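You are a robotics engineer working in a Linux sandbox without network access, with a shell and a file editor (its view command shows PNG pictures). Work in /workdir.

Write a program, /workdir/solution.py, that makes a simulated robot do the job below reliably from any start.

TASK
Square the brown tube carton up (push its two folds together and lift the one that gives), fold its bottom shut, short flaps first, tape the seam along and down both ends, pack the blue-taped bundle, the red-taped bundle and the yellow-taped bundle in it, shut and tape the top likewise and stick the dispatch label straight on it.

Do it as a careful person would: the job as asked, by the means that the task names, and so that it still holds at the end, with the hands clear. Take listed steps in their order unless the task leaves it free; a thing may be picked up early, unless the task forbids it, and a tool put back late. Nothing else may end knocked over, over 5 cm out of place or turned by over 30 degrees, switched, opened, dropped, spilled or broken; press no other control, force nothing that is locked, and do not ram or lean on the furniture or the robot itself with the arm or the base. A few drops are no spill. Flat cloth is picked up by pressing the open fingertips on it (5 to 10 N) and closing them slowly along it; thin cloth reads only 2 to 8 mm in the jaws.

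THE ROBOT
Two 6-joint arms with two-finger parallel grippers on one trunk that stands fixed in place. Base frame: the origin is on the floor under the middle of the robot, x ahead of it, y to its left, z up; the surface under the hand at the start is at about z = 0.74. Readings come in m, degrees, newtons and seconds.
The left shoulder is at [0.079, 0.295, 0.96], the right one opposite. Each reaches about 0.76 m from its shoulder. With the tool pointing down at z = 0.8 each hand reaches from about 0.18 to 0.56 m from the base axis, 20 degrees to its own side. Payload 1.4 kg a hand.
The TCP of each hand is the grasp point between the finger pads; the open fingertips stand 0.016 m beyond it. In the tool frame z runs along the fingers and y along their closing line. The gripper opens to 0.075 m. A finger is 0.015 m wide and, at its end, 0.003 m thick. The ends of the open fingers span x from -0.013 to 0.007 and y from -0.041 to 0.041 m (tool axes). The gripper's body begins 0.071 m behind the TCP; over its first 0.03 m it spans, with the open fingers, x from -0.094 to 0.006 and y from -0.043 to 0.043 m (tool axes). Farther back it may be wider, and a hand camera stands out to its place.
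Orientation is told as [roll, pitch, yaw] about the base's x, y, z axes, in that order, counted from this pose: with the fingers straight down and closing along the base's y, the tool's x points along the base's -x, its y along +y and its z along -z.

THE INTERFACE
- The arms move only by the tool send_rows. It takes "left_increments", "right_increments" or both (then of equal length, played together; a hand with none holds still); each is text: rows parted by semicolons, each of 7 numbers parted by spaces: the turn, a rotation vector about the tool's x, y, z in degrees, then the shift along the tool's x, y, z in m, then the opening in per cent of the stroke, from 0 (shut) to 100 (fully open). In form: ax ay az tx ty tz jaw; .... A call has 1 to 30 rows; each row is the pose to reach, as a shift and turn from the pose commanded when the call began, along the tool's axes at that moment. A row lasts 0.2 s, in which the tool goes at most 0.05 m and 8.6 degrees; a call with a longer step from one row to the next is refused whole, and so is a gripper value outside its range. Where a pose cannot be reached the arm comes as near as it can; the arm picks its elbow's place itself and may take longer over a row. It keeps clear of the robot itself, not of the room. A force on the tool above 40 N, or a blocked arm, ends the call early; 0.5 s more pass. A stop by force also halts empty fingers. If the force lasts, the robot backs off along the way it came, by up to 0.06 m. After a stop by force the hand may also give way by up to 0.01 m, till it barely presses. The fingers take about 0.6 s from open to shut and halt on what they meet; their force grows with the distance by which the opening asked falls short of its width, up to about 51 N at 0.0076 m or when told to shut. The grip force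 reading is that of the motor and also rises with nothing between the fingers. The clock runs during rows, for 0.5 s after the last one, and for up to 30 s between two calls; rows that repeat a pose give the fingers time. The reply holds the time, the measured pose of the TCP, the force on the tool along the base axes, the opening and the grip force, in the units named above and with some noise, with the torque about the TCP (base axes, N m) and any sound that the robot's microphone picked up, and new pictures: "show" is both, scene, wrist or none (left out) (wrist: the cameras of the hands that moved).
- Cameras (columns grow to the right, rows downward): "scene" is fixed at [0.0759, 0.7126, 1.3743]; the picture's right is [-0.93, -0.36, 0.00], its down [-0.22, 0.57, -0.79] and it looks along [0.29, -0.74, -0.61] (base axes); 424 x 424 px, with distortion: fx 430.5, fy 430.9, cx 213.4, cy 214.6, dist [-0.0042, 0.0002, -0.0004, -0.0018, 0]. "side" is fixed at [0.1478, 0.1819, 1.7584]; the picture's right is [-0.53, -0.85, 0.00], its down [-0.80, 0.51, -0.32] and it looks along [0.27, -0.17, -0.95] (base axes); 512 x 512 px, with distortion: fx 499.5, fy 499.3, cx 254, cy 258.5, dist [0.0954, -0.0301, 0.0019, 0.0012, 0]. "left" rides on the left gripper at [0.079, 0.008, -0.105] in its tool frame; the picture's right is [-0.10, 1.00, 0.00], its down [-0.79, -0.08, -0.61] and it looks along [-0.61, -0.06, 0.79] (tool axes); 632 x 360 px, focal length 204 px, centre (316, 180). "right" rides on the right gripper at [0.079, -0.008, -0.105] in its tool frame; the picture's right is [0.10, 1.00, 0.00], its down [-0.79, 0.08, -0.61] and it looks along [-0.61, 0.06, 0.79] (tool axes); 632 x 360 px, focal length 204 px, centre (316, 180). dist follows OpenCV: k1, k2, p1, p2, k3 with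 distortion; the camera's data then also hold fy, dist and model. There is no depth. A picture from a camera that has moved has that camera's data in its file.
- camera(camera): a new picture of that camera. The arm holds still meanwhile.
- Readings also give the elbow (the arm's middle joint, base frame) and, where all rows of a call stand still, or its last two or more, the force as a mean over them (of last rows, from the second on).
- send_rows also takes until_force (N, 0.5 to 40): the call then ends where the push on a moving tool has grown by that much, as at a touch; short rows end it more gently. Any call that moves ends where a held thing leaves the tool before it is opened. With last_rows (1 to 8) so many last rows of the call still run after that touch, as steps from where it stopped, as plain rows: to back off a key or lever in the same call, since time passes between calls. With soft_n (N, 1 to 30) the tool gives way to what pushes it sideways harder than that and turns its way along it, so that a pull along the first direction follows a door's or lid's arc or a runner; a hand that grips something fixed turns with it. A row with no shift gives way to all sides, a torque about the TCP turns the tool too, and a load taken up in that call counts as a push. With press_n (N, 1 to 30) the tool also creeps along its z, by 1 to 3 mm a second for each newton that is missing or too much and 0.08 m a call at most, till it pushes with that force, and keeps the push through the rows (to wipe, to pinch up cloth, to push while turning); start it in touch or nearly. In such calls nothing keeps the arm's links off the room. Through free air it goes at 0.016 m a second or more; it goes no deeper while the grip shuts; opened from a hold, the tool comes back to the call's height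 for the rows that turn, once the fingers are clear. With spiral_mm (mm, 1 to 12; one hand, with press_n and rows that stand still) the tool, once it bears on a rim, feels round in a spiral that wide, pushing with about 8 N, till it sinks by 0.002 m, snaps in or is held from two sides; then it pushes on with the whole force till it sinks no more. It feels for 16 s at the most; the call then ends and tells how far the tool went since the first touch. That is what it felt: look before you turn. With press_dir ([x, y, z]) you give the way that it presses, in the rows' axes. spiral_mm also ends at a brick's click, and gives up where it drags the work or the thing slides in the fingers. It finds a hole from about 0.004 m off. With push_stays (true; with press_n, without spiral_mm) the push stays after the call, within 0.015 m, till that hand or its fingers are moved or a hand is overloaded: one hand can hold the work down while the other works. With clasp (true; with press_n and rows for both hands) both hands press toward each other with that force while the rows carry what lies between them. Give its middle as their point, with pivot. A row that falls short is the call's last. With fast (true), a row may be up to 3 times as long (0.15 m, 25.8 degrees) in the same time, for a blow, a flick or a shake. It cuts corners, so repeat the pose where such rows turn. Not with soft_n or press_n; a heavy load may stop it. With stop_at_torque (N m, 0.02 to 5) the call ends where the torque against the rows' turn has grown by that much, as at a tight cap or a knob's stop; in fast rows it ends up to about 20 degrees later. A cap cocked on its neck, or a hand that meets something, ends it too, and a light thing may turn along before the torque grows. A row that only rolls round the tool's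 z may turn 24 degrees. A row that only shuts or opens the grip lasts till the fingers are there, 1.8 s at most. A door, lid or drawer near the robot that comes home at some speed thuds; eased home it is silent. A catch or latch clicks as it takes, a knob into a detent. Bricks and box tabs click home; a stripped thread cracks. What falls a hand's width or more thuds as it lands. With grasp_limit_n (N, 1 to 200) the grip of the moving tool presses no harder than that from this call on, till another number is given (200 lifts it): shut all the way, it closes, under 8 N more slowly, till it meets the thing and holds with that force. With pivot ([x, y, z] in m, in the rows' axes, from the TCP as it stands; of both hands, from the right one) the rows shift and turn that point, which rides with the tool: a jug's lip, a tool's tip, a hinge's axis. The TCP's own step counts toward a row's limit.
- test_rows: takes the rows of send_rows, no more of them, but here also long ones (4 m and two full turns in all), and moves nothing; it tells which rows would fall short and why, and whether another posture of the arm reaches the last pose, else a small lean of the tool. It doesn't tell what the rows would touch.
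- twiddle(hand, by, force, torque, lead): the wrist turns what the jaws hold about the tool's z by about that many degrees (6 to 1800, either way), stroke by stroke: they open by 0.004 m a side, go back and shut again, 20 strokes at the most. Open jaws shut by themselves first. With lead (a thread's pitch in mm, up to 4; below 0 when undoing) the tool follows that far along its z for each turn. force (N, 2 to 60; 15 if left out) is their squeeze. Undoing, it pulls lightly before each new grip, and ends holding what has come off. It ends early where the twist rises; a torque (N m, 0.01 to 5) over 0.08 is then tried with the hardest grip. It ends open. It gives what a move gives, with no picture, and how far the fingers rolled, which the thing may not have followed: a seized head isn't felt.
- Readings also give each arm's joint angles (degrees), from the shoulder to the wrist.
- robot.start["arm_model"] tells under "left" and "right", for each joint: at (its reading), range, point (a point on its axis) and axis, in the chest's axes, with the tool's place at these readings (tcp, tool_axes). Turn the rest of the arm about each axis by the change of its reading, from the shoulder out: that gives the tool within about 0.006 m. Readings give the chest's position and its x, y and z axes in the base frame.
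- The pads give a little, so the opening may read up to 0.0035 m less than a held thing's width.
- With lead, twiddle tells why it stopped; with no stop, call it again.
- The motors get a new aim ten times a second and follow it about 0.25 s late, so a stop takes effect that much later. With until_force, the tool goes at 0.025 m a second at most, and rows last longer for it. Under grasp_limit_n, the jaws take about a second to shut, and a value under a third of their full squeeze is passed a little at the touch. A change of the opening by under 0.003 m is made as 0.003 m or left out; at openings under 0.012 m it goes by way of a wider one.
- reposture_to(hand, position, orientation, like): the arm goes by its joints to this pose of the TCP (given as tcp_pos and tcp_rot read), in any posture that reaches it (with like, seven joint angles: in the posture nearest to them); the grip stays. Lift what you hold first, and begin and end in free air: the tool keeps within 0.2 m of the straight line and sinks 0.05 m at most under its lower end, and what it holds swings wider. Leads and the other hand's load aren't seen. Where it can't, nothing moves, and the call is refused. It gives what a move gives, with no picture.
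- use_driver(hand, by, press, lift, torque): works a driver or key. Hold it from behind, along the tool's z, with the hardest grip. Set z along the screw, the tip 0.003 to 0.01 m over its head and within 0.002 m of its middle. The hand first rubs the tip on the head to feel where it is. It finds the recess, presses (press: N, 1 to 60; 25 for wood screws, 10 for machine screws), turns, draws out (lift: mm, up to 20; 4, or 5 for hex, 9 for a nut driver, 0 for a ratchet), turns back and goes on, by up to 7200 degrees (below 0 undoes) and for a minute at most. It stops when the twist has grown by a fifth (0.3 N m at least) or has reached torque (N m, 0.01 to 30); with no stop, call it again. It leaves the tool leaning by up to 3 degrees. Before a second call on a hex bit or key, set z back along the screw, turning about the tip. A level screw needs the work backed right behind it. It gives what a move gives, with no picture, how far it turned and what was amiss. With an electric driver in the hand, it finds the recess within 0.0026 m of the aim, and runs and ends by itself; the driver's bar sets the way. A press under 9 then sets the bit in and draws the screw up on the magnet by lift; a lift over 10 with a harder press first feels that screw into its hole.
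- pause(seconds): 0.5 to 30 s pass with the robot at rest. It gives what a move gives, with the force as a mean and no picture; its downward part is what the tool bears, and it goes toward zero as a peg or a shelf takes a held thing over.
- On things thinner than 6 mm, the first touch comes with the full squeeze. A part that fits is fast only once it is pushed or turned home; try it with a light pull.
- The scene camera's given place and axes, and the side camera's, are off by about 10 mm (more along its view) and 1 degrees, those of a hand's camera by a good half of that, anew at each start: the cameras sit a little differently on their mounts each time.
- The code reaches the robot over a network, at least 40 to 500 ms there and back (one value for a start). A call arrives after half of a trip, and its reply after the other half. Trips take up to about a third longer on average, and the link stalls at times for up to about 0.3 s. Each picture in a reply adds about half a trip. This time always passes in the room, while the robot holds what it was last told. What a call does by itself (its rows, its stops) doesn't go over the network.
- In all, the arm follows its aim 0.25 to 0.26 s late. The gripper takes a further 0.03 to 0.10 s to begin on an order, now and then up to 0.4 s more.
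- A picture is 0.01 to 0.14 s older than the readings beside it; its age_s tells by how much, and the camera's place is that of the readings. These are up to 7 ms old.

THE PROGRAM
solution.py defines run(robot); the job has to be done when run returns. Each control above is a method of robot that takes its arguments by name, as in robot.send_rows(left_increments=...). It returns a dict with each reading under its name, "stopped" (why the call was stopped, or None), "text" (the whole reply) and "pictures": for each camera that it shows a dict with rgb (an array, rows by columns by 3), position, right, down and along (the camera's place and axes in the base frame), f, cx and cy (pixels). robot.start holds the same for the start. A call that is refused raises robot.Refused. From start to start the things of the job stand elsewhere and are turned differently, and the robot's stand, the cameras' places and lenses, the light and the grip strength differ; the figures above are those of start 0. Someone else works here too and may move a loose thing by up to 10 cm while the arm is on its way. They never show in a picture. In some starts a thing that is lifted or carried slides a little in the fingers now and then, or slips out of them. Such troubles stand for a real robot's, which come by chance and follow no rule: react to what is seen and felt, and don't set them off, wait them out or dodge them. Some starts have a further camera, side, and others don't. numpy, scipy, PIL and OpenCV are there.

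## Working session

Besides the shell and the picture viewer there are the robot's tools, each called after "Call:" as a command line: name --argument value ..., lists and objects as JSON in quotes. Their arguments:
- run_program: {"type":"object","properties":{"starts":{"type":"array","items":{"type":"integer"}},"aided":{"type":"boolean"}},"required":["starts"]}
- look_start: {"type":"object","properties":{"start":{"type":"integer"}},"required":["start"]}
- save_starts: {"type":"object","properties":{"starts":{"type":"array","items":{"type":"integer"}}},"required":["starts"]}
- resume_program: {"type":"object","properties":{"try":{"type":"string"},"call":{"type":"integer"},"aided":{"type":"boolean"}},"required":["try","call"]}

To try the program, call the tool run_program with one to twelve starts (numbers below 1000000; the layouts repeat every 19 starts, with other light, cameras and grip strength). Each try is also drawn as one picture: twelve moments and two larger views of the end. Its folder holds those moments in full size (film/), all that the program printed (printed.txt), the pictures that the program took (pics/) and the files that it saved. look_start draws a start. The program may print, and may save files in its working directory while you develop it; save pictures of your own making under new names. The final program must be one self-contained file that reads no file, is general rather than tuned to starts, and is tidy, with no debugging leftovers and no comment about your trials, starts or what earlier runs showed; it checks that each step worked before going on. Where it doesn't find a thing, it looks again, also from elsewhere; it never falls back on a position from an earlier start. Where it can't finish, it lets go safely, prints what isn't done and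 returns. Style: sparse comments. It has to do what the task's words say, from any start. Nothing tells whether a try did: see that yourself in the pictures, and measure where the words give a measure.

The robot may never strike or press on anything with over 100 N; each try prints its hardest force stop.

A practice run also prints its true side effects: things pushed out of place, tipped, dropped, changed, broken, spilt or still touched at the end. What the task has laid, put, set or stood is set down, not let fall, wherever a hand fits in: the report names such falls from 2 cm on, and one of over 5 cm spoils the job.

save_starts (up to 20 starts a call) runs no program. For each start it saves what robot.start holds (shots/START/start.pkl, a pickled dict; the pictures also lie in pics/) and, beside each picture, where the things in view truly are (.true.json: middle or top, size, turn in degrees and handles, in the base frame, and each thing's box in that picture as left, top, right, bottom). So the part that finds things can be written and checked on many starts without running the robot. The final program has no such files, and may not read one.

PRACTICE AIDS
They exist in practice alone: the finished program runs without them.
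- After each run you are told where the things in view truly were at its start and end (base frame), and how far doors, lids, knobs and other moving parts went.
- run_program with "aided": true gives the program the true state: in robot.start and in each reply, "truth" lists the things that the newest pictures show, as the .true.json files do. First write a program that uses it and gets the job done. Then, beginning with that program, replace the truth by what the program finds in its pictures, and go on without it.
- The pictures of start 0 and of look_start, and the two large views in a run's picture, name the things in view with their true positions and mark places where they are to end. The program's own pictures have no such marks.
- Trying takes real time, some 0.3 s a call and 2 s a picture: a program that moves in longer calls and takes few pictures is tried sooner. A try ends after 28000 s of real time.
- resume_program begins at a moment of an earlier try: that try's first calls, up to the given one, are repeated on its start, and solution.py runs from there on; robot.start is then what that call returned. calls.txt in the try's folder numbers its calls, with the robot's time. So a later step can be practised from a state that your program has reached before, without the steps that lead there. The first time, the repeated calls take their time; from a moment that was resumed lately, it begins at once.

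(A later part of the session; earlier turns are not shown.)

```bash
cd /workdir && cat src/50_things.py src/60_looking.py
```

```text
# ---------------------------------------------------------------- the things

CARD = 0.0036
LENGTH, WIDTH, DEPTH = 0.24, 0.16, 0.101
HALF = ((LENGTH + CARD) / 2, (WIDTH + CARD) / 2)
SPAN = (WIDTH / 2, LENGTH / 2) * 2
FLAP, SLOT = 0.08, 0.004
OPEN, SHUT = (0, 0, 0, 0), (90, 90, 90, 90)


class Carton:
    """Stands at a spot, its lower end open or sealed. The frame is in the middle of the upper mouth, x along the seam.

    Sides count round from +x, so 0 and 2 are the short ones."""

    def __init__(self, at, corner=90.0, flaps=OPEN, sealed=False):
        self.at, self.corner, self.flaps, self.sealed = at, corner, tuple(flaps), sealed
        self.height = DEPTH + 0.001 + (CARD if sealed else FLAP)
        self.frame = self.mouth()

    def mouth(self):
        return self.at.along(z=self.height)

    def but(self, **changes):
        return type(self)(**{"at": self.at, "corner": self.corner, "flaps": self.flaps, "sealed": self.sealed, **changes})

    def reversed(self):
        return self.but(at=self.at.turned(rz(180)), flaps=self.flaps[2:] + self.flaps[:2])

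    def wall(self, k):
        """The middle of a wall's upper edge: x outward, y along the edge."""
        slant = vec(cos(self.corner), sin(self.corner), 0)
        middle, facing = (vec(LENGTH / 2, 0, 0), self.corner - 90) if k % 2 == 0 else (WIDTH / 2 * slant, 90)
        return self.frame @ (Pose(R=rz(180 * (k // 2))) @ Pose(middle, rz(facing)).along(CARD / 2))

    def flap(self, k, angle):
        """A flap's axes: x out of its outer face, z from its hinge to its edge."""
        return self.wall(k).along(z=-CARD * (k % 2 == 0)).turned(ry(-np.asarray(angle)))

    def shapes(self):
        solids = []
        for k, half in enumerate(SPAN):
            lower = self.wall(k).along(z=-DEPTH + CARD * (k % 2 == 0)).turned(rx(180) @ ry(-90 * self.sealed))
            solids.append(slab(self.wall(k), (-CARD / 2, -half, -DEPTH), (CARD / 2, half, 0)))
            solids += [slab(pose, (-CARD / 2, SLOT - half, 0), (CARD / 2, half - SLOT, FLAP)) for pose in (self.flap(k, self.flaps[k]), lower)]
        return [("card", solids)]

    def walls(self):
        return [Box(self.wall(k), (-CARD / 2, -half, -self.height), (CARD / 2, half, 0)) for k, half in enumerate(SPAN)]

    def leaf(self, k, angle=None):
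        flap = self.flap(k, self.flaps[k] if angle is None else angle)
        return Box(flap, (-CARD / 2, SLOT - SPAN[k], 0), (CARD / 2, SPAN[k] - SLOT, FLAP))

    def boxes(self):
        return self.walls() + [self.leaf(k) for k in range(4)]

    def bulk(self, above=0.0):
        return Box(self.frame, (-HALF[0] - CARD / 2, -HALF[1] - CARD / 2, -self.height), (HALF[0] + CARD / 2, HALF[1] + CARD / 2, above))


class Lying(Carton):
    """On a long wall, with the spot under the middle of it: x toward the fold that rises, y away from the mouth."""

    def mouth(self):
        return self.at @ Pose(vec(WIDTH / 2 * cos(self.corner), -DEPTH / 2, CARD + WIDTH / 2 * sin(self.corner)), rx(90))


def row(colour, z, xs, ys, weight=1.0):
    return [(colour, x, y, z, weight) for x in np.atleast_1d(xs) for y in np.atleast_1d(ys)]


def ring(colour, z, x, y, radius, count):
    return [(colour, x + radius * cos(a), y + radius * sin(a), z, 1.0) for a in np.arange(count) * 360 / count]


FLAT = SimpleNamespace(
    name="carton", yaws=np.arange(-165, -14, 3), least=0.45,
    probes=row("card", 0.008, np.linspace(-0.105, 0.265, 7), (-0.112, 0, 0.112)) + row("card", 0.008, (-0.105, 0.265), (-0.055, 0.055))
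    + row("card", 0.008, np.linspace(-0.1, 0.26, 6), (-0.15, 0.15), -1) + row("card", 0.008, (-0.14, 0.3), (-0.1, -0.03, 0.03, 0.1), -1),
    shapes=lambda at: Lying(at, 2).shapes(),
    boxes=lambda at: [Box(at, (-0.124, -0.131, 0), (0.284, 0.131, 0.013))])

BAND, BUNDLE_HALF = 0.062, vec(0.11, 0.019, 0.0175)


def bundle(colour):
    return SimpleNamespace(
        name=colour + " bundle", yaws=np.arange(-90, 90, 5), least=0.45, share=0.25,
        probes=row(colour, 0.025, (-BAND - 0.005, -BAND + 0.005, BAND - 0.005, BAND + 0.005), (-0.006, 0.006))
        + row(colour, 0.025, (-0.1, -0.02, 0.02, 0.1), 0, -1),
        shapes=lambda at: [(colour, [drum(at @ Pose((x, 0, 0.017), ry(90)), 0.019, -0.012, 0.012, 12) for x in (-BAND, BAND)])],
        boxes=lambda at: [Box(at.along(z=BUNDLE_HALF[2]), -BUNDLE_HALF, BUNDLE_HALF)])


BUNDLES = [bundle(colour) for colour in ("blue", "red", "yellow")]

# The tape gun lies on its side, its nose toward +x.
ROLL, ROLLER, GUN_MIDDLE = vec(0.034, 0.01, 0), vec(0.145, -0.046, 0), 0.029
GUN = SimpleNamespace(
    name="tape gun", yaws=np.arange(-180, 180, 5), least=0.4, share=0.55,
    probes=ring("orange", 0.053, *ROLL[:2], 0.045, 8) + ring("blue", 0.053, *ROLL[:2], 0.024, 4)
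    + row("blue", 0.035, np.linspace(-0.14, -0.05, 6), -0.017) + row("blue", 0.035, (-0.12, -0.07), (-0.055, 0.02), -1),
    shapes=lambda at: [("orange", [drum(at.along(*ROLL), 0.053, 0.004, 0.052)]),
                       ("blue", [drum(at.along(*ROLL), 0.036, 0.051, 0.052)]),
                       ("blue", [slab(at, (-0.1535, -0.027, 0.014), (-0.028, -0.007, 0.044))])],
    boxes=lambda at: [Box(at, (-0.155, -0.03, 0), (-0.03, -0.004, 0.048)), Box(at, (-0.035, -0.055, 0), (0.09, 0.064, 0.058)),
                      Box(at, (0.09, -0.063, 0), (0.157, -0.01, 0.056))])

# The label lies on its feeder and overhangs it toward -x.
LABEL_HALF, LABEL_HEIGHT = (0.057, 0.038), 0.0752
LABEL = SimpleNamespace(
    name="label", yaws=np.arange(-60, 91, 5), least=0.35, share=0.55,
    probes=row("white", LABEL_HEIGHT, (-0.048, -0.015, 0.015, 0.048), (-0.03, 0.03))
    + row("white", LABEL_HEIGHT, (-0.04, 0, 0.04), (-0.05, 0.05), -1) + row("white", LABEL_HEIGHT, (-0.07, 0.07), (-0.02, 0.02), -1),
    shapes=lambda at: [("white", [slab(at, (-LABEL_HALF[0], -LABEL_HALF[1], LABEL_HEIGHT), (*LABEL_HALF, LABEL_HEIGHT + 0.0001))])],
    boxes=lambda at: [Box(at, (-0.036, -0.06, 0), (0.086, 0.06, 0.076)), Box(at, (-0.057, -0.038, 0.072), (0, 0.038, 0.078))])

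# The leaflet leans back toward +x from the middle of its foot.
LEANING = 27.0
LEAFLET = SimpleNamespace(
    name="leaflet", yaws=np.arange(-30, 76, 3), least=0.3,
    probes=[probe for z in (0.02, 0.12, 0.24) for x in [z * sin(LEANING) / cos(LEANING)] for probe in
            row("white", z, x, np.linspace(-0.195, 0.195, 7)) + row("white", z, x, (-0.235, 0.235), -1)]
    + row("white", 0.02, -0.035, np.linspace(-0.195, 0.195, 7), -1),
    shapes=lambda at: [("white", [slab(at.turned(ry(LEANING)), (0, -0.21, 0), (0.0001, 0.21, 0.297))])],
    boxes=lambda at: [Box(at.turned(ry(LEANING)), (0, -0.21, -0.05), (0.25, 0.21, 0.297))])


# ---------------------------------------------------------------- looking

REST = {"left": Pose((0.27, 0.4, 1.0), aim(15, 10)), "right": Pose((0.27, -0.4, 1.0), aim(-15, 10))}
LOW_DOWN = Box(Pose(), (-1, -1, 0), (2, 1, 0.86))
NEAR_ZONE = [LOW_DOWN, Box(Pose(), (0.49, -1, 0), (2, 1, 2)), Box(Pose(), (-1, 0.5, 0), (2, 1, 2)), Box(Pose(), (-1, -1, 0), (2, -0.56, 2))]
OFFSET_SPREAD = vec(1, 1, 1, 3, 3, 3)
MOUNT_SPREAD, STAND_SPREAD = vec(0.004, 0.004, 0.004, 0.6, 0.6, 0.6), vec(0.008, 0.008, 0.015, 1, 1, 1)


class Eyes(Arms):
    def __init__(self, robot):
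        super().__init__(robot)
        self.cameras = list(robot.start["pictures"])
        self.fixed = [camera for camera in self.cameras if camera not in HANDS]
        self.fix = {camera: np.zeros(6) for camera in self.cameras}
        self.gain = {camera: np.ones(3) for camera in self.cameras}
        self.first_views = [self.view(camera, picture) for camera, picture in robot.start["pictures"].items()]
        self.mount = {view.camera: view.mount for view in self.first_views}
        self.at = {}

    def view(self, camera, picture):
        view = View(camera, picture, {hand: self.reading(hand) for hand in HANDS}, {hand: self.width(hand) for hand in HANDS})
        return self.develop(view)

    def develop(self, view):
        balls, solids = [], []
        view.pose = view.given @ nudge(self.fix[view.camera])
        for hand in HANDS:
            q = self.true_joints(hand, view.readings[hand])
            arm = Stance(hand, q, 100 * view.widths[hand] / STROKE, self.held[hand])
            balls.append(np.column_stack([arm.centres, arm.radii])[GRIPPER if hand == view.camera else 0:])
            if hand == view.camera:
                view.pose = tool_at(hand, q) @ view.mount @ nudge(self.fix[hand])
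                solids = [view.pose @ (view.mount.inv() @ solid) for solid in gripper_solids(view.widths[hand])]
        view.develop(self.gain[view.camera], np.vstack(balls), TRUNK, solids)
        return view

    def shoot(self, *cameras):
        views = []
        for camera in cameras:
            reply = self.robot.camera(camera=camera)
            self.reply = {**self.reply, **reply}
            views.append(self.view(camera, reply["pictures"][camera]))
        return views

    def eye_pose(self, hand, target, bearing, slope, distance, roll, above=17.0):
        """The tool's pose from which its camera sees the target clear of the fingers."""
        R = aim(bearing, 90 - slope, roll + 90) @ rx(-above)
        return Pose(target, R).along(0, distance * sin(above), -distance * cos(above)) @ self.mount[hand].inv()

    def peer(self, hand, target, bearing=None, slope=(35, 60, 89), distance=(0.2, 0.27, 0.5), avoid=()):
        """Takes the hand where its camera sees the target well."""
        here, other = self.aimed_joints(hand), self.stance(OTHER[hand])
        ahead = heading(target - ROOT[hand])

        def score(c):
            arm = self.stance(hand, self.eye_pose(hand, target, c.bearing, c.slope, c.distance, c.roll), self.jaw[hand], self.held[hand])
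            room = np.minimum(self.ease(arm, beside=other, avoid=[TABLE_TOP, *self.boxes.get("carton", ()), *avoid]), 45)
            return [room - 0.004 * norm((arm.q - here) * SWEEP)]

        c = search(score, 35, bearing=bearing or (ahead - 120, ahead, ahead + 120, 1), slope=slope, distance=distance, roll=(-180, 0, 180, 0))
        if c.ease < 8:
            return False
        self.go(hand, self.eye_pose(hand, target, c.bearing, c.slope, c.distance, c.roll))
        return True

    def note(self, thing, values):
        self.at[thing.name] = spot(*values[:3])
        self.boxes[thing.name] = thing.boxes(self.at[thing.name])

    def spy(self, thing, views, near=None):
        """The thing's place on the table as these views show it, or None."""
        allowed = True if near is None else norm((PLAN - near)[..., :2]) < 0.16
        for box in self.boxes.get(GUN.name, ()) if thing is not GUN else ():
            allowed = allowed & (box.distance(PLAN + UP * (TABLE + 0.02)) > 0.04)
        values, score = find(views, thing.probes, thing.yaws, allowed)
        if score < thing.least:
            return None
        fit = adjust(lambda v: thing.shapes(spot(*v)), values, (0.02, 0.02, 6), views, (8, 4, 3))
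        return fit.values if fit.matched > 12 else values

    def sweep(self):
        """Views of the table all round, from close to the robot."""
        for bearing in (0, 40, -40):
            for hand in HANDS:
                target = ROOT[hand] * vec(1, 0.7, 0) + vec(0.45 * cos(bearing), 0.45 * sin(bearing), TABLE)
                if self.peer(hand, target, slope=(35, 50, 80), distance=(0.3, 0.45, 0.6), avoid=NEAR_ZONE):
                    yield self.shoot(hand, *self.fixed)

    # ------------------------------------------------------------ calibration

    def telling_poses(self, hand, target, count):
        """Postures that look at the target and differ enough to tell each joint's offset from the camera's own."""
        rng = np.random.default_rng(2)
        draws = rng.uniform((-180, 40, 0.22, -180), (180, 88, 0.5, 180), (12000, 4))
        arm = self.stance(hand, self.eye_pose(hand, target, *draws.T), self.jaw[hand])
        q = arm.q[self.ease(arm, beside=self.stance(OTHER[hand]), avoid=NEAR_ZONE) > 15]
        tool, points, axes = forward(hand, q)
        eye = tool @ self.mount[hand]
        shifts = np.radians(np.cross(axes, eye.p[:, None] - points)) @ eye.R / 0.002
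        effects = np.concatenate([shifts, axes @ eye.R / 0.4], -1) * OFFSET_SPREAD[:, None]
        effects = np.concatenate([effects, np.tile(np.diag(MOUNT_SPREAD / vec(*[0.002] * 3, *[0.4] * 3)), (len(q), 1, 1))], 1)
        known, chosen = np.eye(12), []
        for _ in range(min(count, len(q))):
            best = np.linalg.slogdet(known + effects @ flip(effects))[1].argmax()
            known = known + effects[best] @ effects[best].T
            chosen.append(q[best])
        here = self.aimed_joints(hand)
        while chosen:
            here = chosen.pop(np.argmin([norm((q - here) * SWEEP) for q in chosen]))
            yield tool_at(hand, here)

    def tune(self, views, things, reaches):
        """Fits the joints' offsets, the cameras' places and the things' places to the views, all at once."""
        places = np.ravel([(*self.at[thing.name].p[:2], self.at[thing.name].yaw) for thing in things])
        begun = np.concatenate([*self.offset.values(), *self.fix.values(), places])
        spread = np.concatenate([OFFSET_SPREAD] * 2 + [MOUNT_SPREAD if camera in HANDS else STAND_SPREAD for camera in self.cameras]
                                + [(0.03, 0.03, 6)] * len(things))
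        count = 12 + 6 * len(self.cameras)
        joints = [self.true_joints(v.camera, v.readings[v.camera]) - self.offset[v.camera] if v.mount else None for v in views]

        def cameras(values):
            parts = values[:count].reshape(-1, 6)
            offset, fix = dict(zip(HANDS, parts)), {camera: nudge(part) for camera, part in zip(self.cameras, parts[2:])}
            return [(tool_at(v.camera, q + offset[v.camera]) @ v.mount if v.mount else v.given) @ fix[v.camera] for v, q in zip(views, joints)]

        def model(values):
            return [shape for thing, place in zip(things, values[count:].reshape(-1, 3)) for shape in thing.shapes(spot(*place))]

        fit = adjust(model, begun, spread, views, reaches, cameras, usual=np.append(np.zeros(count), places))
        parts = fit.values[:count].reshape(-1, 6)
        self.offset, self.fix = dict(zip(HANDS, parts)), dict(zip(self.cameras, parts[2:]))
        for thing, place in zip(things, fit.values[count:].reshape(-1, 3)):
            self.note(thing, place)
        for view in views:
            self.develop(view)
        return fit

    def balance(self, views):
        """Scales each camera's colours so that the carton has its usual colour."""
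        points = self.at["carton"] @ vec(*np.meshgrid(np.linspace(-0.08, 0.24, 9), np.linspace(-0.09, 0.09, 6)), 0.009)
        for camera in self.cameras:
            colours = np.vstack([np.zeros((0, 3))] + [pick(v.raw, v.project(points))[v.sees(points)] for v in views if v.camera == camera])
            if len(colours) > 15:
                self.gain[camera] = CARD_COLOUR / np.median(colours, 0)
        for view in views:
            self.develop(view)

    def calibrate(self):
        """The flat carton serves as the target: its outline from many postures tells where the hands truly are."""
        views, sweep = self.first_views, self.sweep()
        for _ in range(4):
            place, score = find(views, FLAT.probes, FLAT.yaws)
            while score < 0.3:
                views = next(sweep, None)
                if views is None:
                    raise Trouble("the carton is nowhere to be seen")
                place, score = find(views, FLAT.probes, FLAT.yaws)
            self.note(FLAT, place)
            views = []
            for hand in HANDS:
                self.go(OTHER[hand], REST[OTHER[hand]])
                views += self.shoot(*self.fixed)
                for pose in self.telling_poses(hand, self.at["carton"] @ vec(0.08, 0, 0), 9):
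                    self.go(hand, pose)
                    views += self.shoot(hand)
            views += self.shoot(*self.fixed)
            self.note(FLAT, find(views, FLAT.probes, FLAT.yaws)[0])
            self.tune(views, [FLAT], (32, 20, 10))
            self.balance(views)
            fit = self.tune(views, [FLAT], (10, 5, 3))
            if (fit.shares > 0.5).mean() > 0.85:
                return views
            views = views[-6:]
        raise Trouble("the cameras' pictures of the carton do not agree")

    def map_table(self, views):
        """The table reaches as far as the colour round the carton does, and a green bench may go on from it.

        Walls may stand along the table's remote sides."""
        hue = lambda r, g, b, s: vec(r - b, 2 * g - r - b) / s[..., None]
        cells = PLAN + UP * TABLE
        away = self.boxes["carton"][0].distance(cells.reshape(-1, 3)).reshape(PLAN.shape[:2])
        near = cells[(away > 0.015) & (away < 0.05)][None]
        colours = np.vstack([pick(v.rgb, v.project(near))[v.sees(near)] for v in views])
        usual = np.median(hue(*colours.T, colours.sum(1) + 30), 0)
        alike = evidence(views, lambda *rgbs: (0.045 - norm(hue(*rgbs) - usual)) / 0.015, cells) > 0.3
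        parts = cv2.connectedComponents(cv2.morphologyEx(np.uint8(alike | (away < 0.02)), cv2.MORPH_OPEN, np.ones((4, 4))))[1]
        top = cells[parts == parts.flat[away.argmin()]]
        yaws = np.arange(-45, 45, 0.5) + wrap(self.at["carton"].yaw + 90)
        bounds = np.array([np.percentile(top @ rz(yaw), (0.1, 99.9), axis=0) for yaw in yaws])
        best = np.prod(np.diff(bounds, axis=1)[:, 0, :2], 1).argmin()
        self.table = Box(Pose(R=rz(yaws[best])), bounds[best, 0] - UP, bounds[best, 1] + UP)
        surface = (self.table.distance(cells) < 0.01) | (evidence(views, "green", cells) > 0.3)
        surface = cv2.morphologyEx(np.uint8(surface), cv2.MORPH_CLOSE, np.ones((4, 4)))
        self.footing = CELL * (cv2.distanceTransform(surface, cv2.DIST_L2, 3) - cv2.distanceTransform(1 - surface, cv2.DIST_L2, 3))
        self.boxes["walls"] = []
        for k in range(4):
            side = self.table.pose.turned(rz(90 * k)).along(self.table.half[k % 2])
            if max((side.inv() @ root)[0] for root in ROOT.values()) < -0.25:
                self.boxes["walls"].append(Box(side, (-0.02, -2, -1), (1, 2, 1)))

    def survey(self):
        self.boxes["near zone"] = NEAR_ZONE
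        views, sweep = self.calibrate(), self.sweep()
        things = [GUN, *BUNDLES, LABEL, LEAFLET]
        while True:
            for thing in things:
                place = None if thing.name in self.at else self.spy(thing, views)
                if place is not None:
                    self.note(thing, place)
            missing = [thing.name for thing in things if thing.name not in self.at]
            more = next(sweep, None) if missing else None
            if more is None:
                break
            views += more
        if set(missing) - {"leaflet"}:
            raise Trouble("not found: " + ", ".join(missing))
        self.tune(views, [FLAT, GUN, LABEL], (5, 3))
        self.go("left", REST["left"])
        self.map_table(views + self.shoot("left"))
        del self.boxes["near zone"]
        self.home = self.at[GUN.name]
```

```bash
cd /workdir && cat src/65_planning.py; cat dev/runner.py go.py lg
```

```text
# ---------------------------------------------------------------- planning

EITHER = (-1, 0, 1, 0)


def plan(**ranges):
    """Marks a method that works a motion out, and rates its ease, for values within these ranges."""
    def mark(method):
        method.ranges = ranges
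        return method
    return mark


def sign(value):
    return np.where(value < 0, -1.0, 1.0)


class Planner(Eyes):
    def best(self, method, *given, **ranges):
        return self.suited(method, *given, search(lambda c: [method(*given, c).ease], effort=2, **{**method.ranges, **ranges}))

    def suited(self, method, *given):
        motion = method(*given)
        motion.c, motion.ease = given[-1], np.min(motion.ease)
        return motion

    def best_spot(self, uses, **ranges):
        """The spot that suits all its uses, each a planning method with its arguments. Gives the spot and its ease.

        Each spot tries several variants of each use; those that did well at good spots are bred on."""
        rng, stock, variants = np.random.default_rng(3), {}, 8

        def score(c):
            eases, fittest = [], []
            for k, (method, *given) in enumerate(uses(spot(*[np.repeat(v, variants) for v in (c.x, c.y, c.yaw)]))):
                low, wished, high, _, named = spans(method.ranges)
                size = (len(c.x) * variants, len(low))
                parents = rng.choice(stock.get(k, [wished]), size[0]) + rng.normal(size=size) * (high - low) * rng.choice((0, 0.04, 0.12), size)
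                trials = np.where(rng.random(size) < (0.08 if stock else 0.7), rng.uniform(low, high, size), np.clip(parents, low, high))
                ease = method(*given, named(trials.T)).ease.reshape(-1, variants)
                eases.append(ease.max(1))
                fittest.append(trials.reshape(*ease.shape, -1)[np.arange(len(ease)), ease.argmax(1)])
            good = np.argsort(-np.minimum(eases, 15).sum(0))[:len(c.x) // 4]
            stock.update({k: trials[good] for k, trials in enumerate(fittest)})
            return eases

        c = search(score, effort=2, **ranges)
        return spot(c.x, c.y, c.yaw), c.ease

    def room(self, box, without=()):
        """The ease for a thing that fills this box."""
        points = box.points((7, 5, 3))
        others = self.obstacles("carton", *without)
        return 8 + 1000 * least(*[other.distance(points).min(-1) for other in others], *[box.distance(other.points()).min(-1) for other in others])

    def support(self, box):
        """How far inside the edge of table and bench a box stands."""
        cells = np.round((box.points((5, 3, 1)) - PLAN[0, 0]) / CELL).astype(int)
        return least(1000 * self.footing[tuple(np.clip(cells[..., k], 0, PLAN.shape[k] - 1) for k in range(2))].min(-1))

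    # ------------------------------------------------------------ keeping track of things

    def place(self, carton):
        self.carton = carton
        self.boxes["carton"] = carton.boxes()

    def fit(self, guess, views, doubt, reaches):
        def carton(v):
            return guess.but(at=spot(*v[:3]), corner=v[3], flaps=v[4:])

        values = np.array([*guess.at.p[:2], guess.at.yaw, guess.corner, *guess.flaps])
        fit = adjust(lambda v: carton(v).shapes(), values, np.multiply((0.01, 0.01, 3, 3, 4, 4, 4, 4), doubt), views, reaches)
        fit.carton = carton(fit.values)
        return fit

    def inspect(self, hands, doubt=1):
        """Corrects the carton's place and shape from where the cameras are now. Tells whether they show it about as expected."""
        fit = self.fit(self.carton, self.shoot(*hands, *self.fixed), doubt, (20, 10, 5, 3))
        if fit.share > 0.6:
            self.place(fit.carton)
        return fit.share > 0.6

    def review(self, hands, *others):
        """Sees what has become of the carton: what was expected, or else one of the others."""
        if not self.inspect(hands, 2):
            self.locate(self.carton, *others)

    def locate(self, *guesses):
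        """Looks for the carton with the hands clear, wherever near its guessed places it may be."""
        guesses, views = guesses or [self.carton], []
        for attempt in range(3):
            for hand in HANDS:
                target = guesses[0].frame @ vec(0, 0, -DEPTH / 2)
                if self.peer(hand, target, slope=(20, 55 - 12 * attempt, 80), distance=(0.25, 0.36, 0.6), avoid=self.wary(0.06)):
                    views += self.shoot(hand)
            views += self.shoot(*self.fixed)
            fits = [self.fit(guess, views, 3, (24, 12, 6, 3)) for guess in guesses]
            if max(fit.share for fit in fits) < 0.75:
                shifts = np.arange(-0.15, 0.16, 0.03)
                trials = [guess.but(at=guess.at.moved(x, y).turned(rz(turn)))
                          for guess in guesses for x in shifts for y in shifts for turn in (-40, -20, 0, 20, 40)]
                trials.sort(key=lambda trial: -overlap(views, *trial.shapes()[0]))
                fits += [self.fit(trial, views, 4, (30, 20, 12, 6, 3)) for trial in trials[:5]]
            fit = max(fits, key=lambda fit: fit.share * fit.matched)
            if fit.share > 0.65:
                return self.place(fit.carton)
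        raise Trouble("the carton cannot be made out")

    def wary(self, margin):
        points = np.vstack([box.points() for box in self.boxes["carton"]])
        return [Box(Pose(), points.min(0) - margin, points.max(0) + margin)]

    def check(self, thing, *hands):
        """Corrects a thing's place from where the cameras are now; if it has gone, finds it anew and says so."""
        at, views = self.at[thing.name], self.shoot(*hands, *self.fixed)
        fit = adjust(lambda v: thing.shapes(spot(*v)), (*at.p[:2], at.yaw), (0.008, 0.008, 3), views, (14, 7, 4, 3))
        if fit.share > thing.share and fit.matched > 15:
            self.note(thing, fit.values)
            return at.gap(self.at[thing.name])[0] < 0.015
        self.look_for(thing)
        return False

    def look_for(self, thing):
        near, views = self.at[thing.name].p, []
        for hand in sorted(HANDS, key=lambda hand: norm(ROOT[hand] - near)) * 2:
            if self.peer(hand, near, slope=(35, 50 if views else 70, 89), distance=(0.22, 0.33, 0.6), avoid=[LOW_DOWN]):
                views += self.shoot(hand, *self.fixed)
                place = self.spy(thing, views, near)
                if place is not None:
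                    return self.note(thing, place)
        for more in self.sweep():
            views += more
            place = self.spy(thing, views)
            if place is not None:
                return self.note(thing, place)
        raise Trouble("the %s is nowhere to be seen" % thing.name)

    # ------------------------------------------------------------ getting there and away

    def rest(self, *hands):
        for hand in hands or HANDS:
            if self.aimed(hand).gap(REST[hand])[0] > 0.01:
                self.go(hand, REST[hand])

    def stand_by(self, motion):
        """Takes the hands to where a motion begins, and a hand that it does not use out of the way."""
        if motion.ease < 0:
            raise Trouble("there is no room for the arms")
        for hand in set(HANDS) - set(motion.ready):
            self.rest(hand)
        for hand, (pose, jaw) in motion.ready.items():
            jaw = self.jaw[hand] if self.load[hand][0] else jaw
            self.grip(hand, jaw)
            if self.stance(hand, pose, jaw, self.held[hand]).apart(self.stance(OTHER[hand])) < min(motion.ease, 30) - 2:
                self.rest(OTHER[hand])
            self.go(hand, pose)

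    def prepare(self, method, *given, **ranges):
        """Plans a motion at the carton, goes to its beginning, and suits it to what is seen from there."""
        motion = self.best(method, self.carton, *given, **ranges)
        self.stand_by(motion)
        expected = self.carton
        if not self.inspect(motion.ready) or expected.at.gap(self.carton.at)[0] > 0.02:
            raise Trouble("the carton is not where it was")
        return self.suited(method, self.carton, *given, motion.c)

    def withdraw(self):
        """Lets go of the carton and draws the hands back from whatever they touch."""
        for hand in HANDS:
            if len(self.held[hand]):
                continue
            self.told[hand] = self.reading(hand)
            self.anchor(hand)
            if min(self.stance(hand).gap(box) for box in [TABLE_TOP, *self.obstacles("trunk")]) > 20:
                continue
            if 0.001 < self.width(hand) < 0.008:
                self.grip(hand, 40)
            tool, other = self.tool(hand), self.stance(OTHER[hand])
            away = lambda c: tool.along(z=-c.back).moved(z=c.up)
            c = search(lambda c: [self.ease(self.stance(hand, away(c), self.jaw[hand]), beside=other, avoid=[TABLE_TOP, *self.boxes["carton"]])],
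                       back=(0, 0.05, 0.09), up=(0, 0.02, 0.09))
            try:
                self.move(0.06, **{hand: away(c)})
            except Trouble:
                pass

    def persist(self, done, attempt, tries=5, recover=None):
        """Repeats an attempt, looking afresh after any trouble, until the result is there."""
        failure = Trouble("no progress")
        for _ in range(tries):
            if done():
                return
            try:
                attempt()
            except Trouble as trouble:
                failure = trouble
                self.withdraw()
                (recover or self.locate)()
        if not done():
            raise failure
import traceback, os
def sp(P): return "(%.3f %.3f %.1f)" % (*P.p[:2], P.yaw)
def sc(c): return "%s%s c%.0f f%s" % (type(c).__name__[0], sp(c.at), c.corner, np.round(c.flaps).astype(int))
def tru(name):
    t = TRUTH.get(name); return "" if not t else "true(%.3f %.3f %.3f %.1f)" % (*t["centre"], t["yaw"])
BEFORE = {}
def changes():
    out = []
    for n, t in sorted(TRUTH.items()):
        if "now" in t and "back wall" not in n and "right wall" not in n: k, v = "".join(w[0] for w in n.split()[3:5]), np.array([t["now"]]); lim = 1.5
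        elif "yaw" in t and "inside" not in n and "leaflet" not in n: k, v = n.split()[-1][:3] if "bundle" not in n else n[0], np.array([*np.multiply(t["centre"], 1000), 2 * t["yaw"]]); lim = 2
        else: continue
        if k not in BEFORE or np.abs(BEFORE[k] - v).max() > lim:
            BEFORE[k] = v; out.append(k + ("%.0f" % v[0] if len(v) == 1 else "(%.0f %.0f %.0f %.0f)" % (*v[:3], v[3] / 2)))
    return " ".join(out)
def overlay(name, views, shapes):
    ims = []
    for v in views:
        im = np.uint8(np.clip(v.rgb[..., ::-1], 0, 255)).copy()
        for col, sol in shapes:
            s = outline(v, sol)
            if len(s):
                for p in v.project(between(np.vstack(sol), s)): cv2.circle(im, tuple(np.round(p).astype(int)), 1, (0, 255, 0), -1)
        ims.append(cv2.resize(im, None, fx=360 / im.shape[0], fy=360 / im.shape[0]))
    cv2.imwrite(name + ".jpg", np.hstack(ims))
def instrument(job, robot):
    cls = type(job); last = {}
    def wrap_(name, before=None, after=None):
        f = getattr(cls, name)
        def g(self, *a, **k):
            if before: before(name, a, k)
            t = time.process_time()
            try: r = f(self, *a, **k)
            except Trouble as e:
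                if not getattr(e, "seen", 0): log("%4d  TROUBLE in %s: %s" % (robot.n, name, str(e)[:60])); e.seen = 1
                raise
            if after: after(name, a, r, time.process_time() - t)
            return r
        setattr(cls, name, g)
    def checkpoint(name, a, k):
        log("%4d %s %s  t=%.0f" % (robot.n, name.upper(), " ".join(sp(x) if isinstance(x, Pose) else getattr(x, "name", str(x)[:20]) for x in a), robot.t))
        save("ck_%d.pkl" % robot.n, state_of(job))
    def shot(name, a, r, t): last.setdefault("v", []).extend(r)
    def fresh(name, a, k): last["v"] = []
    def fitted(name, a, r, t): last["fit"] = r; last.setdefault("shares", []).append(float(round(r.share, 2)))
    def seen(name, a, r, t):
        log("%4d   %s %s %s share %s n %d %s" % (robot.n, name, r, sc(job.carton), last.pop("shares")[-8:], last["fit"].matched, tru("brown tube carton")))
        overlay("o_%04d" % robot.n, last["v"][-4:], job.carton.shapes()); save("v_%d.pkl" % robot.n, plain(last["v"]))
    def checked(name, a, r, t):
        n = {"label": "dispatch label", "tape gun": "blue tape gun"}.get(a[0].name, a[0].name.replace(" ", "-taped "))
        log("%4d   %s %s %s %s %s" % (robot.n, name, a[0].name, r, sp(job.at[a[0].name]), tru(n)))
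        overlay("o_%04d" % robot.n, last["v"][-4:], a[0].shapes(job.at[a[0].name]))
    def planned(name, a, r, t): log("%4d   plan %s %.0f [%s] %.1fs" % (robot.n, a[0].__name__, r.ease, " ".join("%s=%.3g" % kv for kv in vars(r.c).items() if kv[0] != "ease"), t))
    def spotted(name, a, r, t): log("%4d   spot %s %.0f %.1fs" % (robot.n, sp(r[0]), r[1], t))
    send = cls.send
    def told(self, rows, **o):
        count = len(next(iter(rows.values()))); step = CHUNK or count
        for i in range(0, count, step):
            try: send(self, {h: r[i:i + step] for h, r in rows.items()}, **o, **(dict(show=SHOW) if CHUNK and SHOW and not last.get("going") else {}))
            finally:
                if VERBOSE and not last.get("going"):
                    log("%4d     " % robot.n + " ".join("%s%s f%s w%.1f" % (h[0].upper(), "[%.0f %.0f %.1f]" % tuple(1000 * (self.tool(h) @ TIP)), np.round(self.felt(h), 1), 1000 * self.width(h)) for h in rows),
                        changes())
    cls.send = told; go = cls.go
    def going(self, *a, **k):
        last["going"] = 1
        try: go(self, *a, **k)
        finally: last["going"] = 0
    cls.go = going
    for name in CHECKPOINTS:
        if hasattr(cls, name): wrap_(name, checkpoint)
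    def surveyed(name, a, r, t): log("  ".join("%s %s" % (n, sp(p)) for n, p in job.at.items()))
    def keep(name, a, r, t): save("v_survey.pkl", plain(a[0]))
    def spied(name, a, r, t): save("v_survey.pkl", plain(a[1])) if "footing" not in vars(job) and a[0] is LEAFLET or a[0].name not in job.at and r is None else 0
    wrap_("survey", None, surveyed); wrap_("map_table", None, keep); wrap_("spy", None, spied); wrap_("shoot", None, shot); wrap_("fit", None, fitted); wrap_("inspect", fresh, seen); wrap_("locate", fresh, seen)
    wrap_("check", fresh, checked); wrap_("best", None, planned); wrap_("best_spot", None, spotted); wrap_("go"); wrap_("stand_by"); wrap_("move")
CHECKPOINTS = "survey park open_up slide crack square stand crease fold fold_near turn_gun tape shift topple put_in stick wipe withdraw drag lay_gun".split()
def run(robot):
    robot = Spy(robot, FIRST); job = JOB(robot)
    if STATE: job.__dict__.update(unpack(pickle.loads(zlib.decompress(base64.b64decode(STATE)))))
    instrument(job, robot); t = time.process_time()
    try:
        for stage in STAGES:
            log("%4d == %s" % (robot.n, stage)); save("ck_%d.pkl" % robot.n, state_of(job)); exec(stage if "(" in stage else "job.%s()" % stage)
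    except Trouble as e: print("TROUBLE", stage, e)
    except Exception: print(traceback.format_exc()[-900:])
    log("%4d END t=%.0f cpu=%.0f" % (robot.n, robot.t, time.process_time() - t)); save("ck_%d.pkl" % robot.n, state_of(job)); save("truth.pkl", TRUTH)
"""go.py 'stage;stage' [TRY CALL]: builds a dev solution.py"""
import os,sys,glob,base64,zlib,re,py_compile
src=''.join(open(f).read() for f in sorted(glob.glob('src/*.py'))); job=re.findall(r'^class (\w+)',src,re.M)[-1]
state,first='',0
if len(sys.argv)>2: first=int(sys.argv[3]); state=base64.b64encode(zlib.compress(open(glob.glob('runs/%s/**/ck_%d.pkl'%(sys.argv[2],first),recursive=True)[0],'rb').read())).decode()
open('solution.py','w').write(src+open('dev/dev.py').read()+open('dev/runner.py').read()+'VERBOSE=%s\nCHUNK=%s\nSHOW=%r\n'%(os.environ.get('V',1),os.environ.get('CHUNK',0),os.environ.get('SHOW',''))+'JOB=%s\nSTAGES=%r\nFIRST=%d\nSTATE=%r\n'%(job,sys.argv[1].split(';'),first,state))
py_compile.compile('solution.py',doraise=True)
#!/bin/bash
# lg [run] [grep-v pattern] : log of a run
d=${1:+runs/$1}; d=${d:-$(ls -dt runs/* | head -1)}; grep -v "${2:-^$}" $d/log.txt | cut -c1-${W:-200}
```

```bash
cd /workdir && cat src/70_opening.py
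```

```text
# ---------------------------------------------------------------- clearing the table

WORK_PLACE = vec(0.38, -0.08, TABLE)
BUNDLE_BALLS = np.array([(x, 0, BUNDLE_HALF[2], 0.02) for x in np.linspace(-0.095, 0.095, 7)])
BUNDLE_WEIGHT, BUNDLE_JAW = 4.0, 80


class Clearing(Planner):
    @plan(facing=EITHER, lean=(-10, 0, 55, 12))
    def taking(self, at, bundle, c):
        grip = with_point(TIP, vec(0, 0, 0.011), aim(90 * (1 - sign(c.facing)), c.lean))
        path = (at @ grip).moved(z=column(0.07, 0))
        ease = self.ease(self.stance("left", path, BUNDLE_JAW), without=[bundle.name], avoid=self.boxes["carton"])
        return SimpleNamespace(ease=ease + 6, grip=grip, ready={"left": (path.listed()[0], BUNDLE_JAW)})

    def take(self, bundle, **ranges):
        """Lifts a bundle with the left hand. Gives the grip."""
        for _ in range(4):
            motion = self.best(self.taking, self.at[bundle.name], bundle, **ranges)
            self.stand_by(motion)
            if not self.check(bundle, "left"):
                continue
            pose = self.at[bundle.name] @ motion.grip
            self.move(0.08, left=[pose.moved(z=0.05), pose])
            self.grip("left", 0, 25)
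            if self.holds_bundle():
                self.hold("left", motion.grip, BUNDLE_BALLS, BUNDLE_WEIGHT)
                self.move(0.06, left=pose.moved(z=0.025))
            if self.holds_bundle():
                del self.boxes[bundle.name]
                return motion.grip
            self.set_down("left", pose, BUNDLE_JAW)
            self.move(0.1, left=pose.moved(z=0.06))
            self.look_for(bundle)
        raise Trouble("the %s cannot be picked up" % bundle.name)

    def holds_bundle(self):
        return 0.029 < self.width("left") < 0.047

    def set_down(self, hand, pose, jaw):
        """Lowers what the hand holds from just above its place, and lets go."""
        self.move(0.05, **{hand: pose.moved(z=0.006)})
        self.hold(hand)
        self.move(0.05, **{hand: pose})
        self.grip(hand, jaw)

    def parking(self, at, bundle, grip):
        """How well a place suits a bundle: for the hand, among the other things, and for being away from the work."""
        box, upright = bundle.boxes(at)[0], with_point(TIP, vec(0, 0, 0.011), aim(90 * (1 - sign(grip.R[1, 1]))))
        hands = [self.ease(self.stance("left", (at @ g).moved(z=column(0.07, 0)), BUNDLE_JAW), without=[bundle.name]) for g in (grip, upright)]
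        points = box.points((7, 2, 1))
        remote = np.minimum(norm(points - WORK_PLACE) - 0.53, FLAT.boxes(self.carton.at)[0].distance(points) - 0.16).min(-1)
        return 2 * least(*hands), 2 * least(self.room(box, [bundle.name]) - 30, self.support(box) - 15), 400 * np.minimum(remote, 0)

    def parking_place(self, bundle, grip):
        """A better place for a bundle, or None."""
        c = search(lambda c: self.parking(spot(c.x, c.y, c.yaw), bundle, grip), 12, 2,
                   x=(0.2, 0.42, 0.6, 2), y=(0.1, 0.7, 0.75, 2), yaw=(-180, 0, 180, 0))
        goal = spot(c.x, c.y, c.yaw)
        (hand, _, remote), (*fits, better) = self.parking(self.at[bundle.name], bundle, grip), self.parking(goal, bundle, grip)
        return goal if min(fits) > 0 and (better > remote + 10 or hand < 20) else None

    def park(self, bundle):
        motion = self.best(self.taking, self.at[bundle.name], bundle)
        goal = self.parking_place(bundle, motion.grip)
        if goal:
            grip = self.take(bundle, facing=motion.c.facing)
            self.note(bundle, (*goal.p[:2], goal.yaw))
            self.go("left", (goal @ grip).moved(z=0.025), 0.12, [bundle.name])
            self.set_down("left", goal @ grip, BUNDLE_JAW)
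            self.move(0.1, left=(goal @ grip).moved(z=0.06))
            self.check(bundle, "left")

    def clear_table(self):
        self.place(Lying(self.at["carton"], 2))
        for bundle in sorted(BUNDLES, key=lambda bundle: -norm(self.at[bundle.name].p - self.carton.at.p)):
            self.park(bundle)


# ---------------------------------------------------------------- squaring the carton up

FOLD, HINGE, FLAP_EDGE = vec(-0.123, 0, 0.002), vec(0.12, 0, 0.003), 0.1305


def toward(at, x=0.0, y=0.0, z=0.0):
    return act(at.R, vec(x, y, z))


def on_wall(at, angle, radius, out=0.0, along=0.0):
    """A place on the rising wall of the lying carton."""
    return at @ (HINGE + vec(radius * cos(angle) + out * sin(angle), along, radius * sin(angle) - out * cos(angle)))


def pinch(flap, along, radius, facing, lean):
    return with_point(TIP, flap @ vec(0, along, radius), flap.R @ aim(90 * facing, lean))


class Opening(Clearing):
    slid, pin_height = False, 0.0055

    @plan(left_along=(-0.04, 0, 0.04, 1), left_yaw=(-60, 45, 150, 1), left_lean=(0, 15, 45),
          right_along=(-0.04, 0, 0.04, 1), right_yaw=(30, 135, 240, 1), right_lean=(0, 15, 45))
    def sliding(self, carton, goal, c):
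        at = carton.at.blend(goal, column(0, 0.25, 0.5, 0.75, 1))
        grips = {"left": with_point(TIP, vec(-0.085, c.left_along, 0.008), aim(c.left_yaw, c.left_lean)),
                 "right": with_point(TIP, vec(0.105, c.right_along, 0.011), aim(c.right_yaw, c.right_lean))}
        ease = least(self.ease(*[self.stance(hand, at @ grips[hand]) for hand in HANDS]), 15 + self.room(FLAT.boxes(carton.at.blend(goal, column(0.25, 0.5, 0.75)))[0]))
        return SimpleNamespace(ease=ease, tips={hand: at @ grips[hand] for hand in HANDS},
                               ready={hand: ((carton.at @ grips[hand]).moved(z=0.04), 0) for hand in HANDS})

    def slide(self, goal):
        """Both hands press on the flat carton and draw it along."""
        m, self.slid = self.prepare(self.sliding, goal), True
        ends = {hand: m.tips[hand].listed() for hand in HANDS}
        self.move(0.05, **{hand: [ends[hand][0].moved(z=0.005), pushing(hand, ends[hand][0], -4 * UP)] for hand in HANDS})
        drag = {hand: 2.2 * unit(ends[hand][-1].p - ends[hand][0].p) for hand in HANDS}
        self.move(0.05, 15, **{hand: pushing(hand, m.tips[hand], drag[hand] - 4 * UP) for hand in HANDS})
        self.move(0.06, **{hand: [ends[hand][-1], ends[hand][-1].moved(z=0.05)] for hand in HANDS})
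        self.place(self.carton.but(at=goal))
        self.review(HANDS)

    @plan(end=EITHER, pin_at=(-0.07, 0.005, 0.01), pin_turn=(-70, 0, 70, 2), pin_tilt=(5, 8, 10), camera=EITHER, swing=(-30, 0, 30), lean=(36, 44, 54))
    def cracking(self, carton, c):
        at, end, camera = carton.at, sign(c.end), sign(c.camera)
        R = at.R @ rx(-end * c.pin_tilt) @ aim(90 * end + c.pin_turn)
        pin = with_point(vec(0.007, 0, 0.016), at @ vec(c.pin_at, end * FLAP_EDGE, 0), R)
        out = toward(at, y=end)
        finger = TIP - vec(0, camera * 0.2 * STROKE, 0)
        R = at.R @ aim(180 + c.swing, c.lean, 90 * camera)
        angles = column(1, 3, 6, 10, 15, 20, 25, 30)
        lift = with_point(finger, on_wall(at, angles, 0.148, along=end * 0.103) - 0.002 * UP, R)
        inward = np.minimum(angles, 4)
        force = toward(at, -inward * cos(angles) - 2 * sin(angles), 0, 2 * cos(angles) - inward * sin(angles))
        beside = with_point(finger, on_wall(at, column(0, 0, 15, 30), column(0.195, 0.14, 0.14, 0.14), along=end * 0.103), R)
        risen = carton.but(corner=30)
        left = self.stance("left", Pose(pin.p + out * column(0.015, -0.012, -0.012, -0.012)[..., None], pin.R))
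        ease = least(self.ease(left, self.stance("right", beside, 40)), self.ease(left, touch=risen.boxes()) + 8,
                     self.room(Box(at, (-0.124, -0.131, 0), (0.284, 0.131, 0.1))), 15 + self.support(Box(at, (-0.12, -0.07, 0), (0.12, 0.07, 0))))
        start = with_point(finger, at @ vec(0.295, end * 0.103, 0.001), R)
        return SimpleNamespace(ease=ease, pin=pin, out=out, lift=lift, force=force, finger=finger, start=start,
                               ready={"left": (Pose(pin.p + 0.012 * out + 0.035 * UP, pin.R), 0), "right": (start.moved(z=0.03), 40)})

    def crack(self):
        """The left fingertip pins the rim of the lower flap, which stands out a little, while the right lifts the fold."""
        m = self.prepare(self.cracking)
        outside = Pose(m.pin.p + 0.01 * m.out, m.pin.R)
        higher = self.feel_table(left=outside, right=m.start)
        level, near = outside.moved(z=higher["left"] + self.pin_height), vec(0.004, 0.004, 0.0012)
        self.exact(near, left=level, right=m.start.moved(z=higher["right"] + 0.0035))
        for inward in (0.007, 0.013, 0.019):
            self.exact(near, left=Pose(level.p - inward * m.out, level.R))
        pinned = Pose(self.tool("left").p - 0.003 * UP, m.pin.R)
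        pushed = m.out * min(0.0, (pinned.p - m.pin.p) @ m.out + 0.004)
        self.move(0.04, left=pushing("left", pinned.moved(z=-0.002), -3 * UP - 0.3 * m.out))
        rim = self.tool("left").p[2] - outside.p[2] - higher["left"]
        self.pin_height += -0.0015 if rim > 0.005 else 0.0008
        if rim > 0.005:
            self.move(0.05, left=[pinned, m.ready["left"][0]])
            raise Trouble("the fingertip has missed the flap's rim")
        self.move(0.05, left=pushing("left", pinned, -11 * UP - 0.5 * m.out))
        for inward in (0.012, 0.024):
            self.exact(near, right=m.start.moved(*pushed + toward(self.carton.at, -inward, 0, higher["right"] + 0.0025)))
        self.move(0.03, right=pushing("right", m.lift.moved(*pushed + higher["right"] * UP), m.force, m.finger))
        self.move(0.05, left=[pinned, Pose(pinned.p + 0.015 * m.out + 0.012 * UP, pinned.R), m.ready["left"][0].moved(z=0.03)])
        at = self.carton.at.moved(*pushed)
        away = toward(at, 1)
        top = self.tool("right")
        self.move(0.05, right=[Pose(top.p + 0.03 * away - 0.035 * UP, top.R), m.start.moved(z=0.012), m.start.moved(z=0.05)])
        self.place(self.carton.but(at=at, corner=7))
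        self.review(HANDS)

    @plan(left_tilt=(-25, 0, 25), left_camera=EITHER, right_tilt=(-25, 0, 25), right_camera=EITHER, lean=(8, 15, 28))
    def squaring(self, carton, c):
        at = carton.at

        def left(angle, out=0.0):
            R = at.R @ rx(c.left_tilt) @ aim(0, np.interp(angle, (50, 100), (31, 58)), 90 * sign(c.left_camera))
            return with_point(TIP, at @ (FOLD - vec(out, 0, 0)), R)

        R = at.R @ rx(c.right_tilt) @ aim(180, c.lean, 90 * sign(c.right_camera))

        def right(angle, out=0.0):
            low, high = on_wall(at, angle, WIDTH) + toward(at, 0.004, 0, -0.01), on_wall(at, angle, 0.146, 0.006)
            return with_point(TIP, low + np.clip((np.asarray(angle)[..., None] - 80) / 15, 0, 1) * (high - low) + toward(at, out), R)

        def top(angle, inward=0.03):
            return with_point(TIP, on_wall(at, angle, WIDTH) + toward(at, -inward, 0, 0.005), R)

        angles, outs = column(5, 30, 60, 90, 115), column(0.02, 0, 0, 0, 0)
        ease = least(self.ease(self.stance("left", left(angles, outs)), self.stance("right", right(angles, outs))),
                     self.ease(self.stance("left", left(115, 0.07).moved(z=0.01))), self.ease(self.stance("right", top(135))),
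                     self.room(Box(at, (-0.124, -0.131, 0), (0.28, 0.131, 0.1))), self.room(Box(at, (-0.24, -0.131, 0.05), (0.2, 0.131, 0.167))))
        angle = np.maximum(carton.corner, 5)
        return SimpleNamespace(ease=ease, left=left, right=right, top=top,
                               ready={"left": (left(angle, 0.018).moved(z=0.03), 0), "right": (right(angle, 0.02).moved(z=0.03), 0)})

    def square(self):
        """The hands push the two folds together while the right one rises; bent well past square, the tube stays so."""
        m = self.prepare(self.squaring)
        at, first = self.carton.at, max(self.carton.corner, 5)
        self.exact(0.002, left=m.left(first, 0.006).moved(z=0.006), right=m.right(first, 0.008))
        self.move(0.05, left=pushing("left", m.left(first, 0.006), -6 * UP))
        at = at.along(-0.006)
        m = self.squaring(self.carton.but(at=at), m.c)
        angles = column(first, first, *np.arange(first, 90, 5), 90, 95, 100, 105, 110, 115, 118)
        push = np.interp(angles, (15, 20, 30, 35, 45, 50, 70, 80, 90, 95), (12, 8, 8, 6, 6, 4, 4, 3, 3, 1.5))
        push[:2] *= column(0.25, 0.65)
        right = m.right(angles)
        line = unit(at @ FOLD - right @ TIP) * push[..., None]
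        line = np.where(angles[..., None] > 90, toward(at, -push, 0, -np.interp(angles, (95, 115), (0, 1.5))), line + 0.5 * UP)
        self.move(0.04, left=pushing("left", m.left(angles), -line * vec(0.8, 0.8, 0) - UP * np.interp(angles, (30, 80), (6, 2))[..., None]), right=pushing("right", right, line))
        self.move(0.04, right=[pushing("right", m.top(118, -0.006).moved(z=0.012), toward(at, -1)), m.top(118, 0.01).moved(z=0.012),
                               pushing("right", m.top(116, 0.03), -4 * UP)])
        self.move(0.1, left=m.left(115, 0.09).moved(z=0.01))
        self.place(self.carton.but(at=at, corner=135))
        self.rest("left")
        down = column(4, 4, 4, 4, 5, 5, 2.5, 2, 1.5, 0)
        angles = column(120, 125, 130, 135, 135, 135, 125, 115, 105, 95)
        self.move(0.05, right=[pushing("right", m.top(angles), toward(at, 0, 0, -down)), m.top(95).moved(z=0.05)])
        self.place(self.carton.but(corner=88))
        self.review(HANDS, *[self.carton.but(corner=corner) for corner in (45, 20, 4)])

    def open_up(self):
        carton = self.carton
        if carton.corner > 15 or carton.corner > 4.2 and self.best(self.squaring, carton).ease > 0:
            return self.square()

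        def uses(at):
            there = carton.but(at=at)
            return [(self.cracking, there), (self.squaring, there), (self.grasping, there.but(corner=88), "right")]

        ease = min(self.best(*use).ease for use in uses(carton.at))
        if ease < (3 if self.slid else 12):
            x, y, yaw = *carton.at.p[:2], carton.at.yaw
            goal, better = self.best_spot(lambda at: uses(at) + [(self.sliding, carton, at)],
                                          x=(0.25, x, 0.6), y=(-0.25, y, 0.35), yaw=(yaw - 50, yaw, yaw + 50))
            if better > ease + 5:
                return self.slide(goal)
        self.crack()

    def square_up(self):
        self.persist(lambda: self.carton.corner > 68, self.open_up, 12)

    # ------------------------------------------------------------ standing it up

    def upper_pinch(self, carton, bend, c):
        return pinch(carton.flap(1, -bend), c.along, FLAP - 0.035, sign(c.facing), c.lean)

    @plan(facing=EITHER, lean=(-20, 25, 70, 2), along=(-0.06, 0, 0.06, 2), bend=(5, 15, 25))
    def grasping(self, carton, hand, c):
        first = self.upper_pinch(carton, c.bend, c)
        arm = self.stance(hand, first.along(z=column(-0.05, 0)), 70)
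        ease = least(self.ease(arm, touch=[carton.leaf(1, -c.bend)]), 8 + self.ease(arm, avoid=[carton.leaf(k) for k in (0, 2, 3)]))
        return SimpleNamespace(ease=ease, first=first)

    @plan(**grasping.ranges, last=(70, 85, 90))
    def standing(self, carton, hand, goal, c):
        goal = goal.turned(rz(180.0 * (np.abs(wrap(goal.yaw - carton.at.yaw - 30)) > 90)))
        grasp = self.grasping(carton, hand, c)
        grip, half = carton.frame.inv() @ self.upper_pinch(carton, 0, c), CARD + WIDTH / 2 * sin(carton.corner)
        foot, end = (carton.frame @ Pose((0, -half, -carton.height), rx(-90))), goal.along(y=-half)

        def tilted(foot, tilt):
            return foot @ Pose(R=rx(90 - tilt)) @ Pose((0, half, carton.height))

        share = column(*np.linspace(0, 1, 7))
        frames = tilted(foot.blend(end, share).moved(z=0.03), c.bend + share * (c.last - 5 - c.bend))
        tilts = c.last - 10 + column(0, 0.5, 1) * (100 - c.last)
        hinge = carton.frame.inv() @ carton.flap(1, 0)
        landing = tilted(end, tilts) @ hinge.turned(ry(-(tilts - np.minimum(tilts, c.last)))) @ (hinge.inv() @ grip)
        final = tilted(end, 90) @ hinge.turned(ry(c.last - 90)) @ (hinge.inv() @ grip)
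        bulk = Box(frames, (-0.13, -half, -carton.height), (0.13, half, FLAP))
        ease = least(grasp.ease, self.ease(self.stance(hand, frames @ grip)), self.ease(self.stance(hand, landing)), self.room(bulk),
                     self.ease(self.stance(hand, final.along(z=-0.05), 50)))
        return SimpleNamespace(ease=ease, first=grasp.first, carry=frames @ grip, landing=landing, final=final,
                               ready={hand: (grasp.first.along(z=-0.055), 70)})

    def stand(self, hand, goal):
        """Pinches the upper flap, swings the carton upright just clear of the table, and sets it down."""
        m = self.prepare(self.standing, hand, goal)
        lying = self.carton
        self.move(0.05, **{hand: m.first.moved(z=-0.012)})
        self.move(0.05, jaw={hand: 0}, **{hand: [m.first] * 3})
        if not 0.001 < self.width(hand) < 0.006:
            self.grip(hand, 60)
            raise Trouble("the flap is not in the fingers")
        upright = Carton(goal, min(lying.corner, 90), OPEN, lying.sealed)
        try:
            self.move(0.08, 25, **{hand: pushing(hand, m.carry, UP)})
            self.move(0.05, **{hand: m.landing})
            self.grip(hand, 50)
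            self.move(0.06, **{hand: m.final.along(z=-0.05)})
        except Trouble:
            self.withdraw()
        self.place(upright)
        self.review([hand], lying)
```

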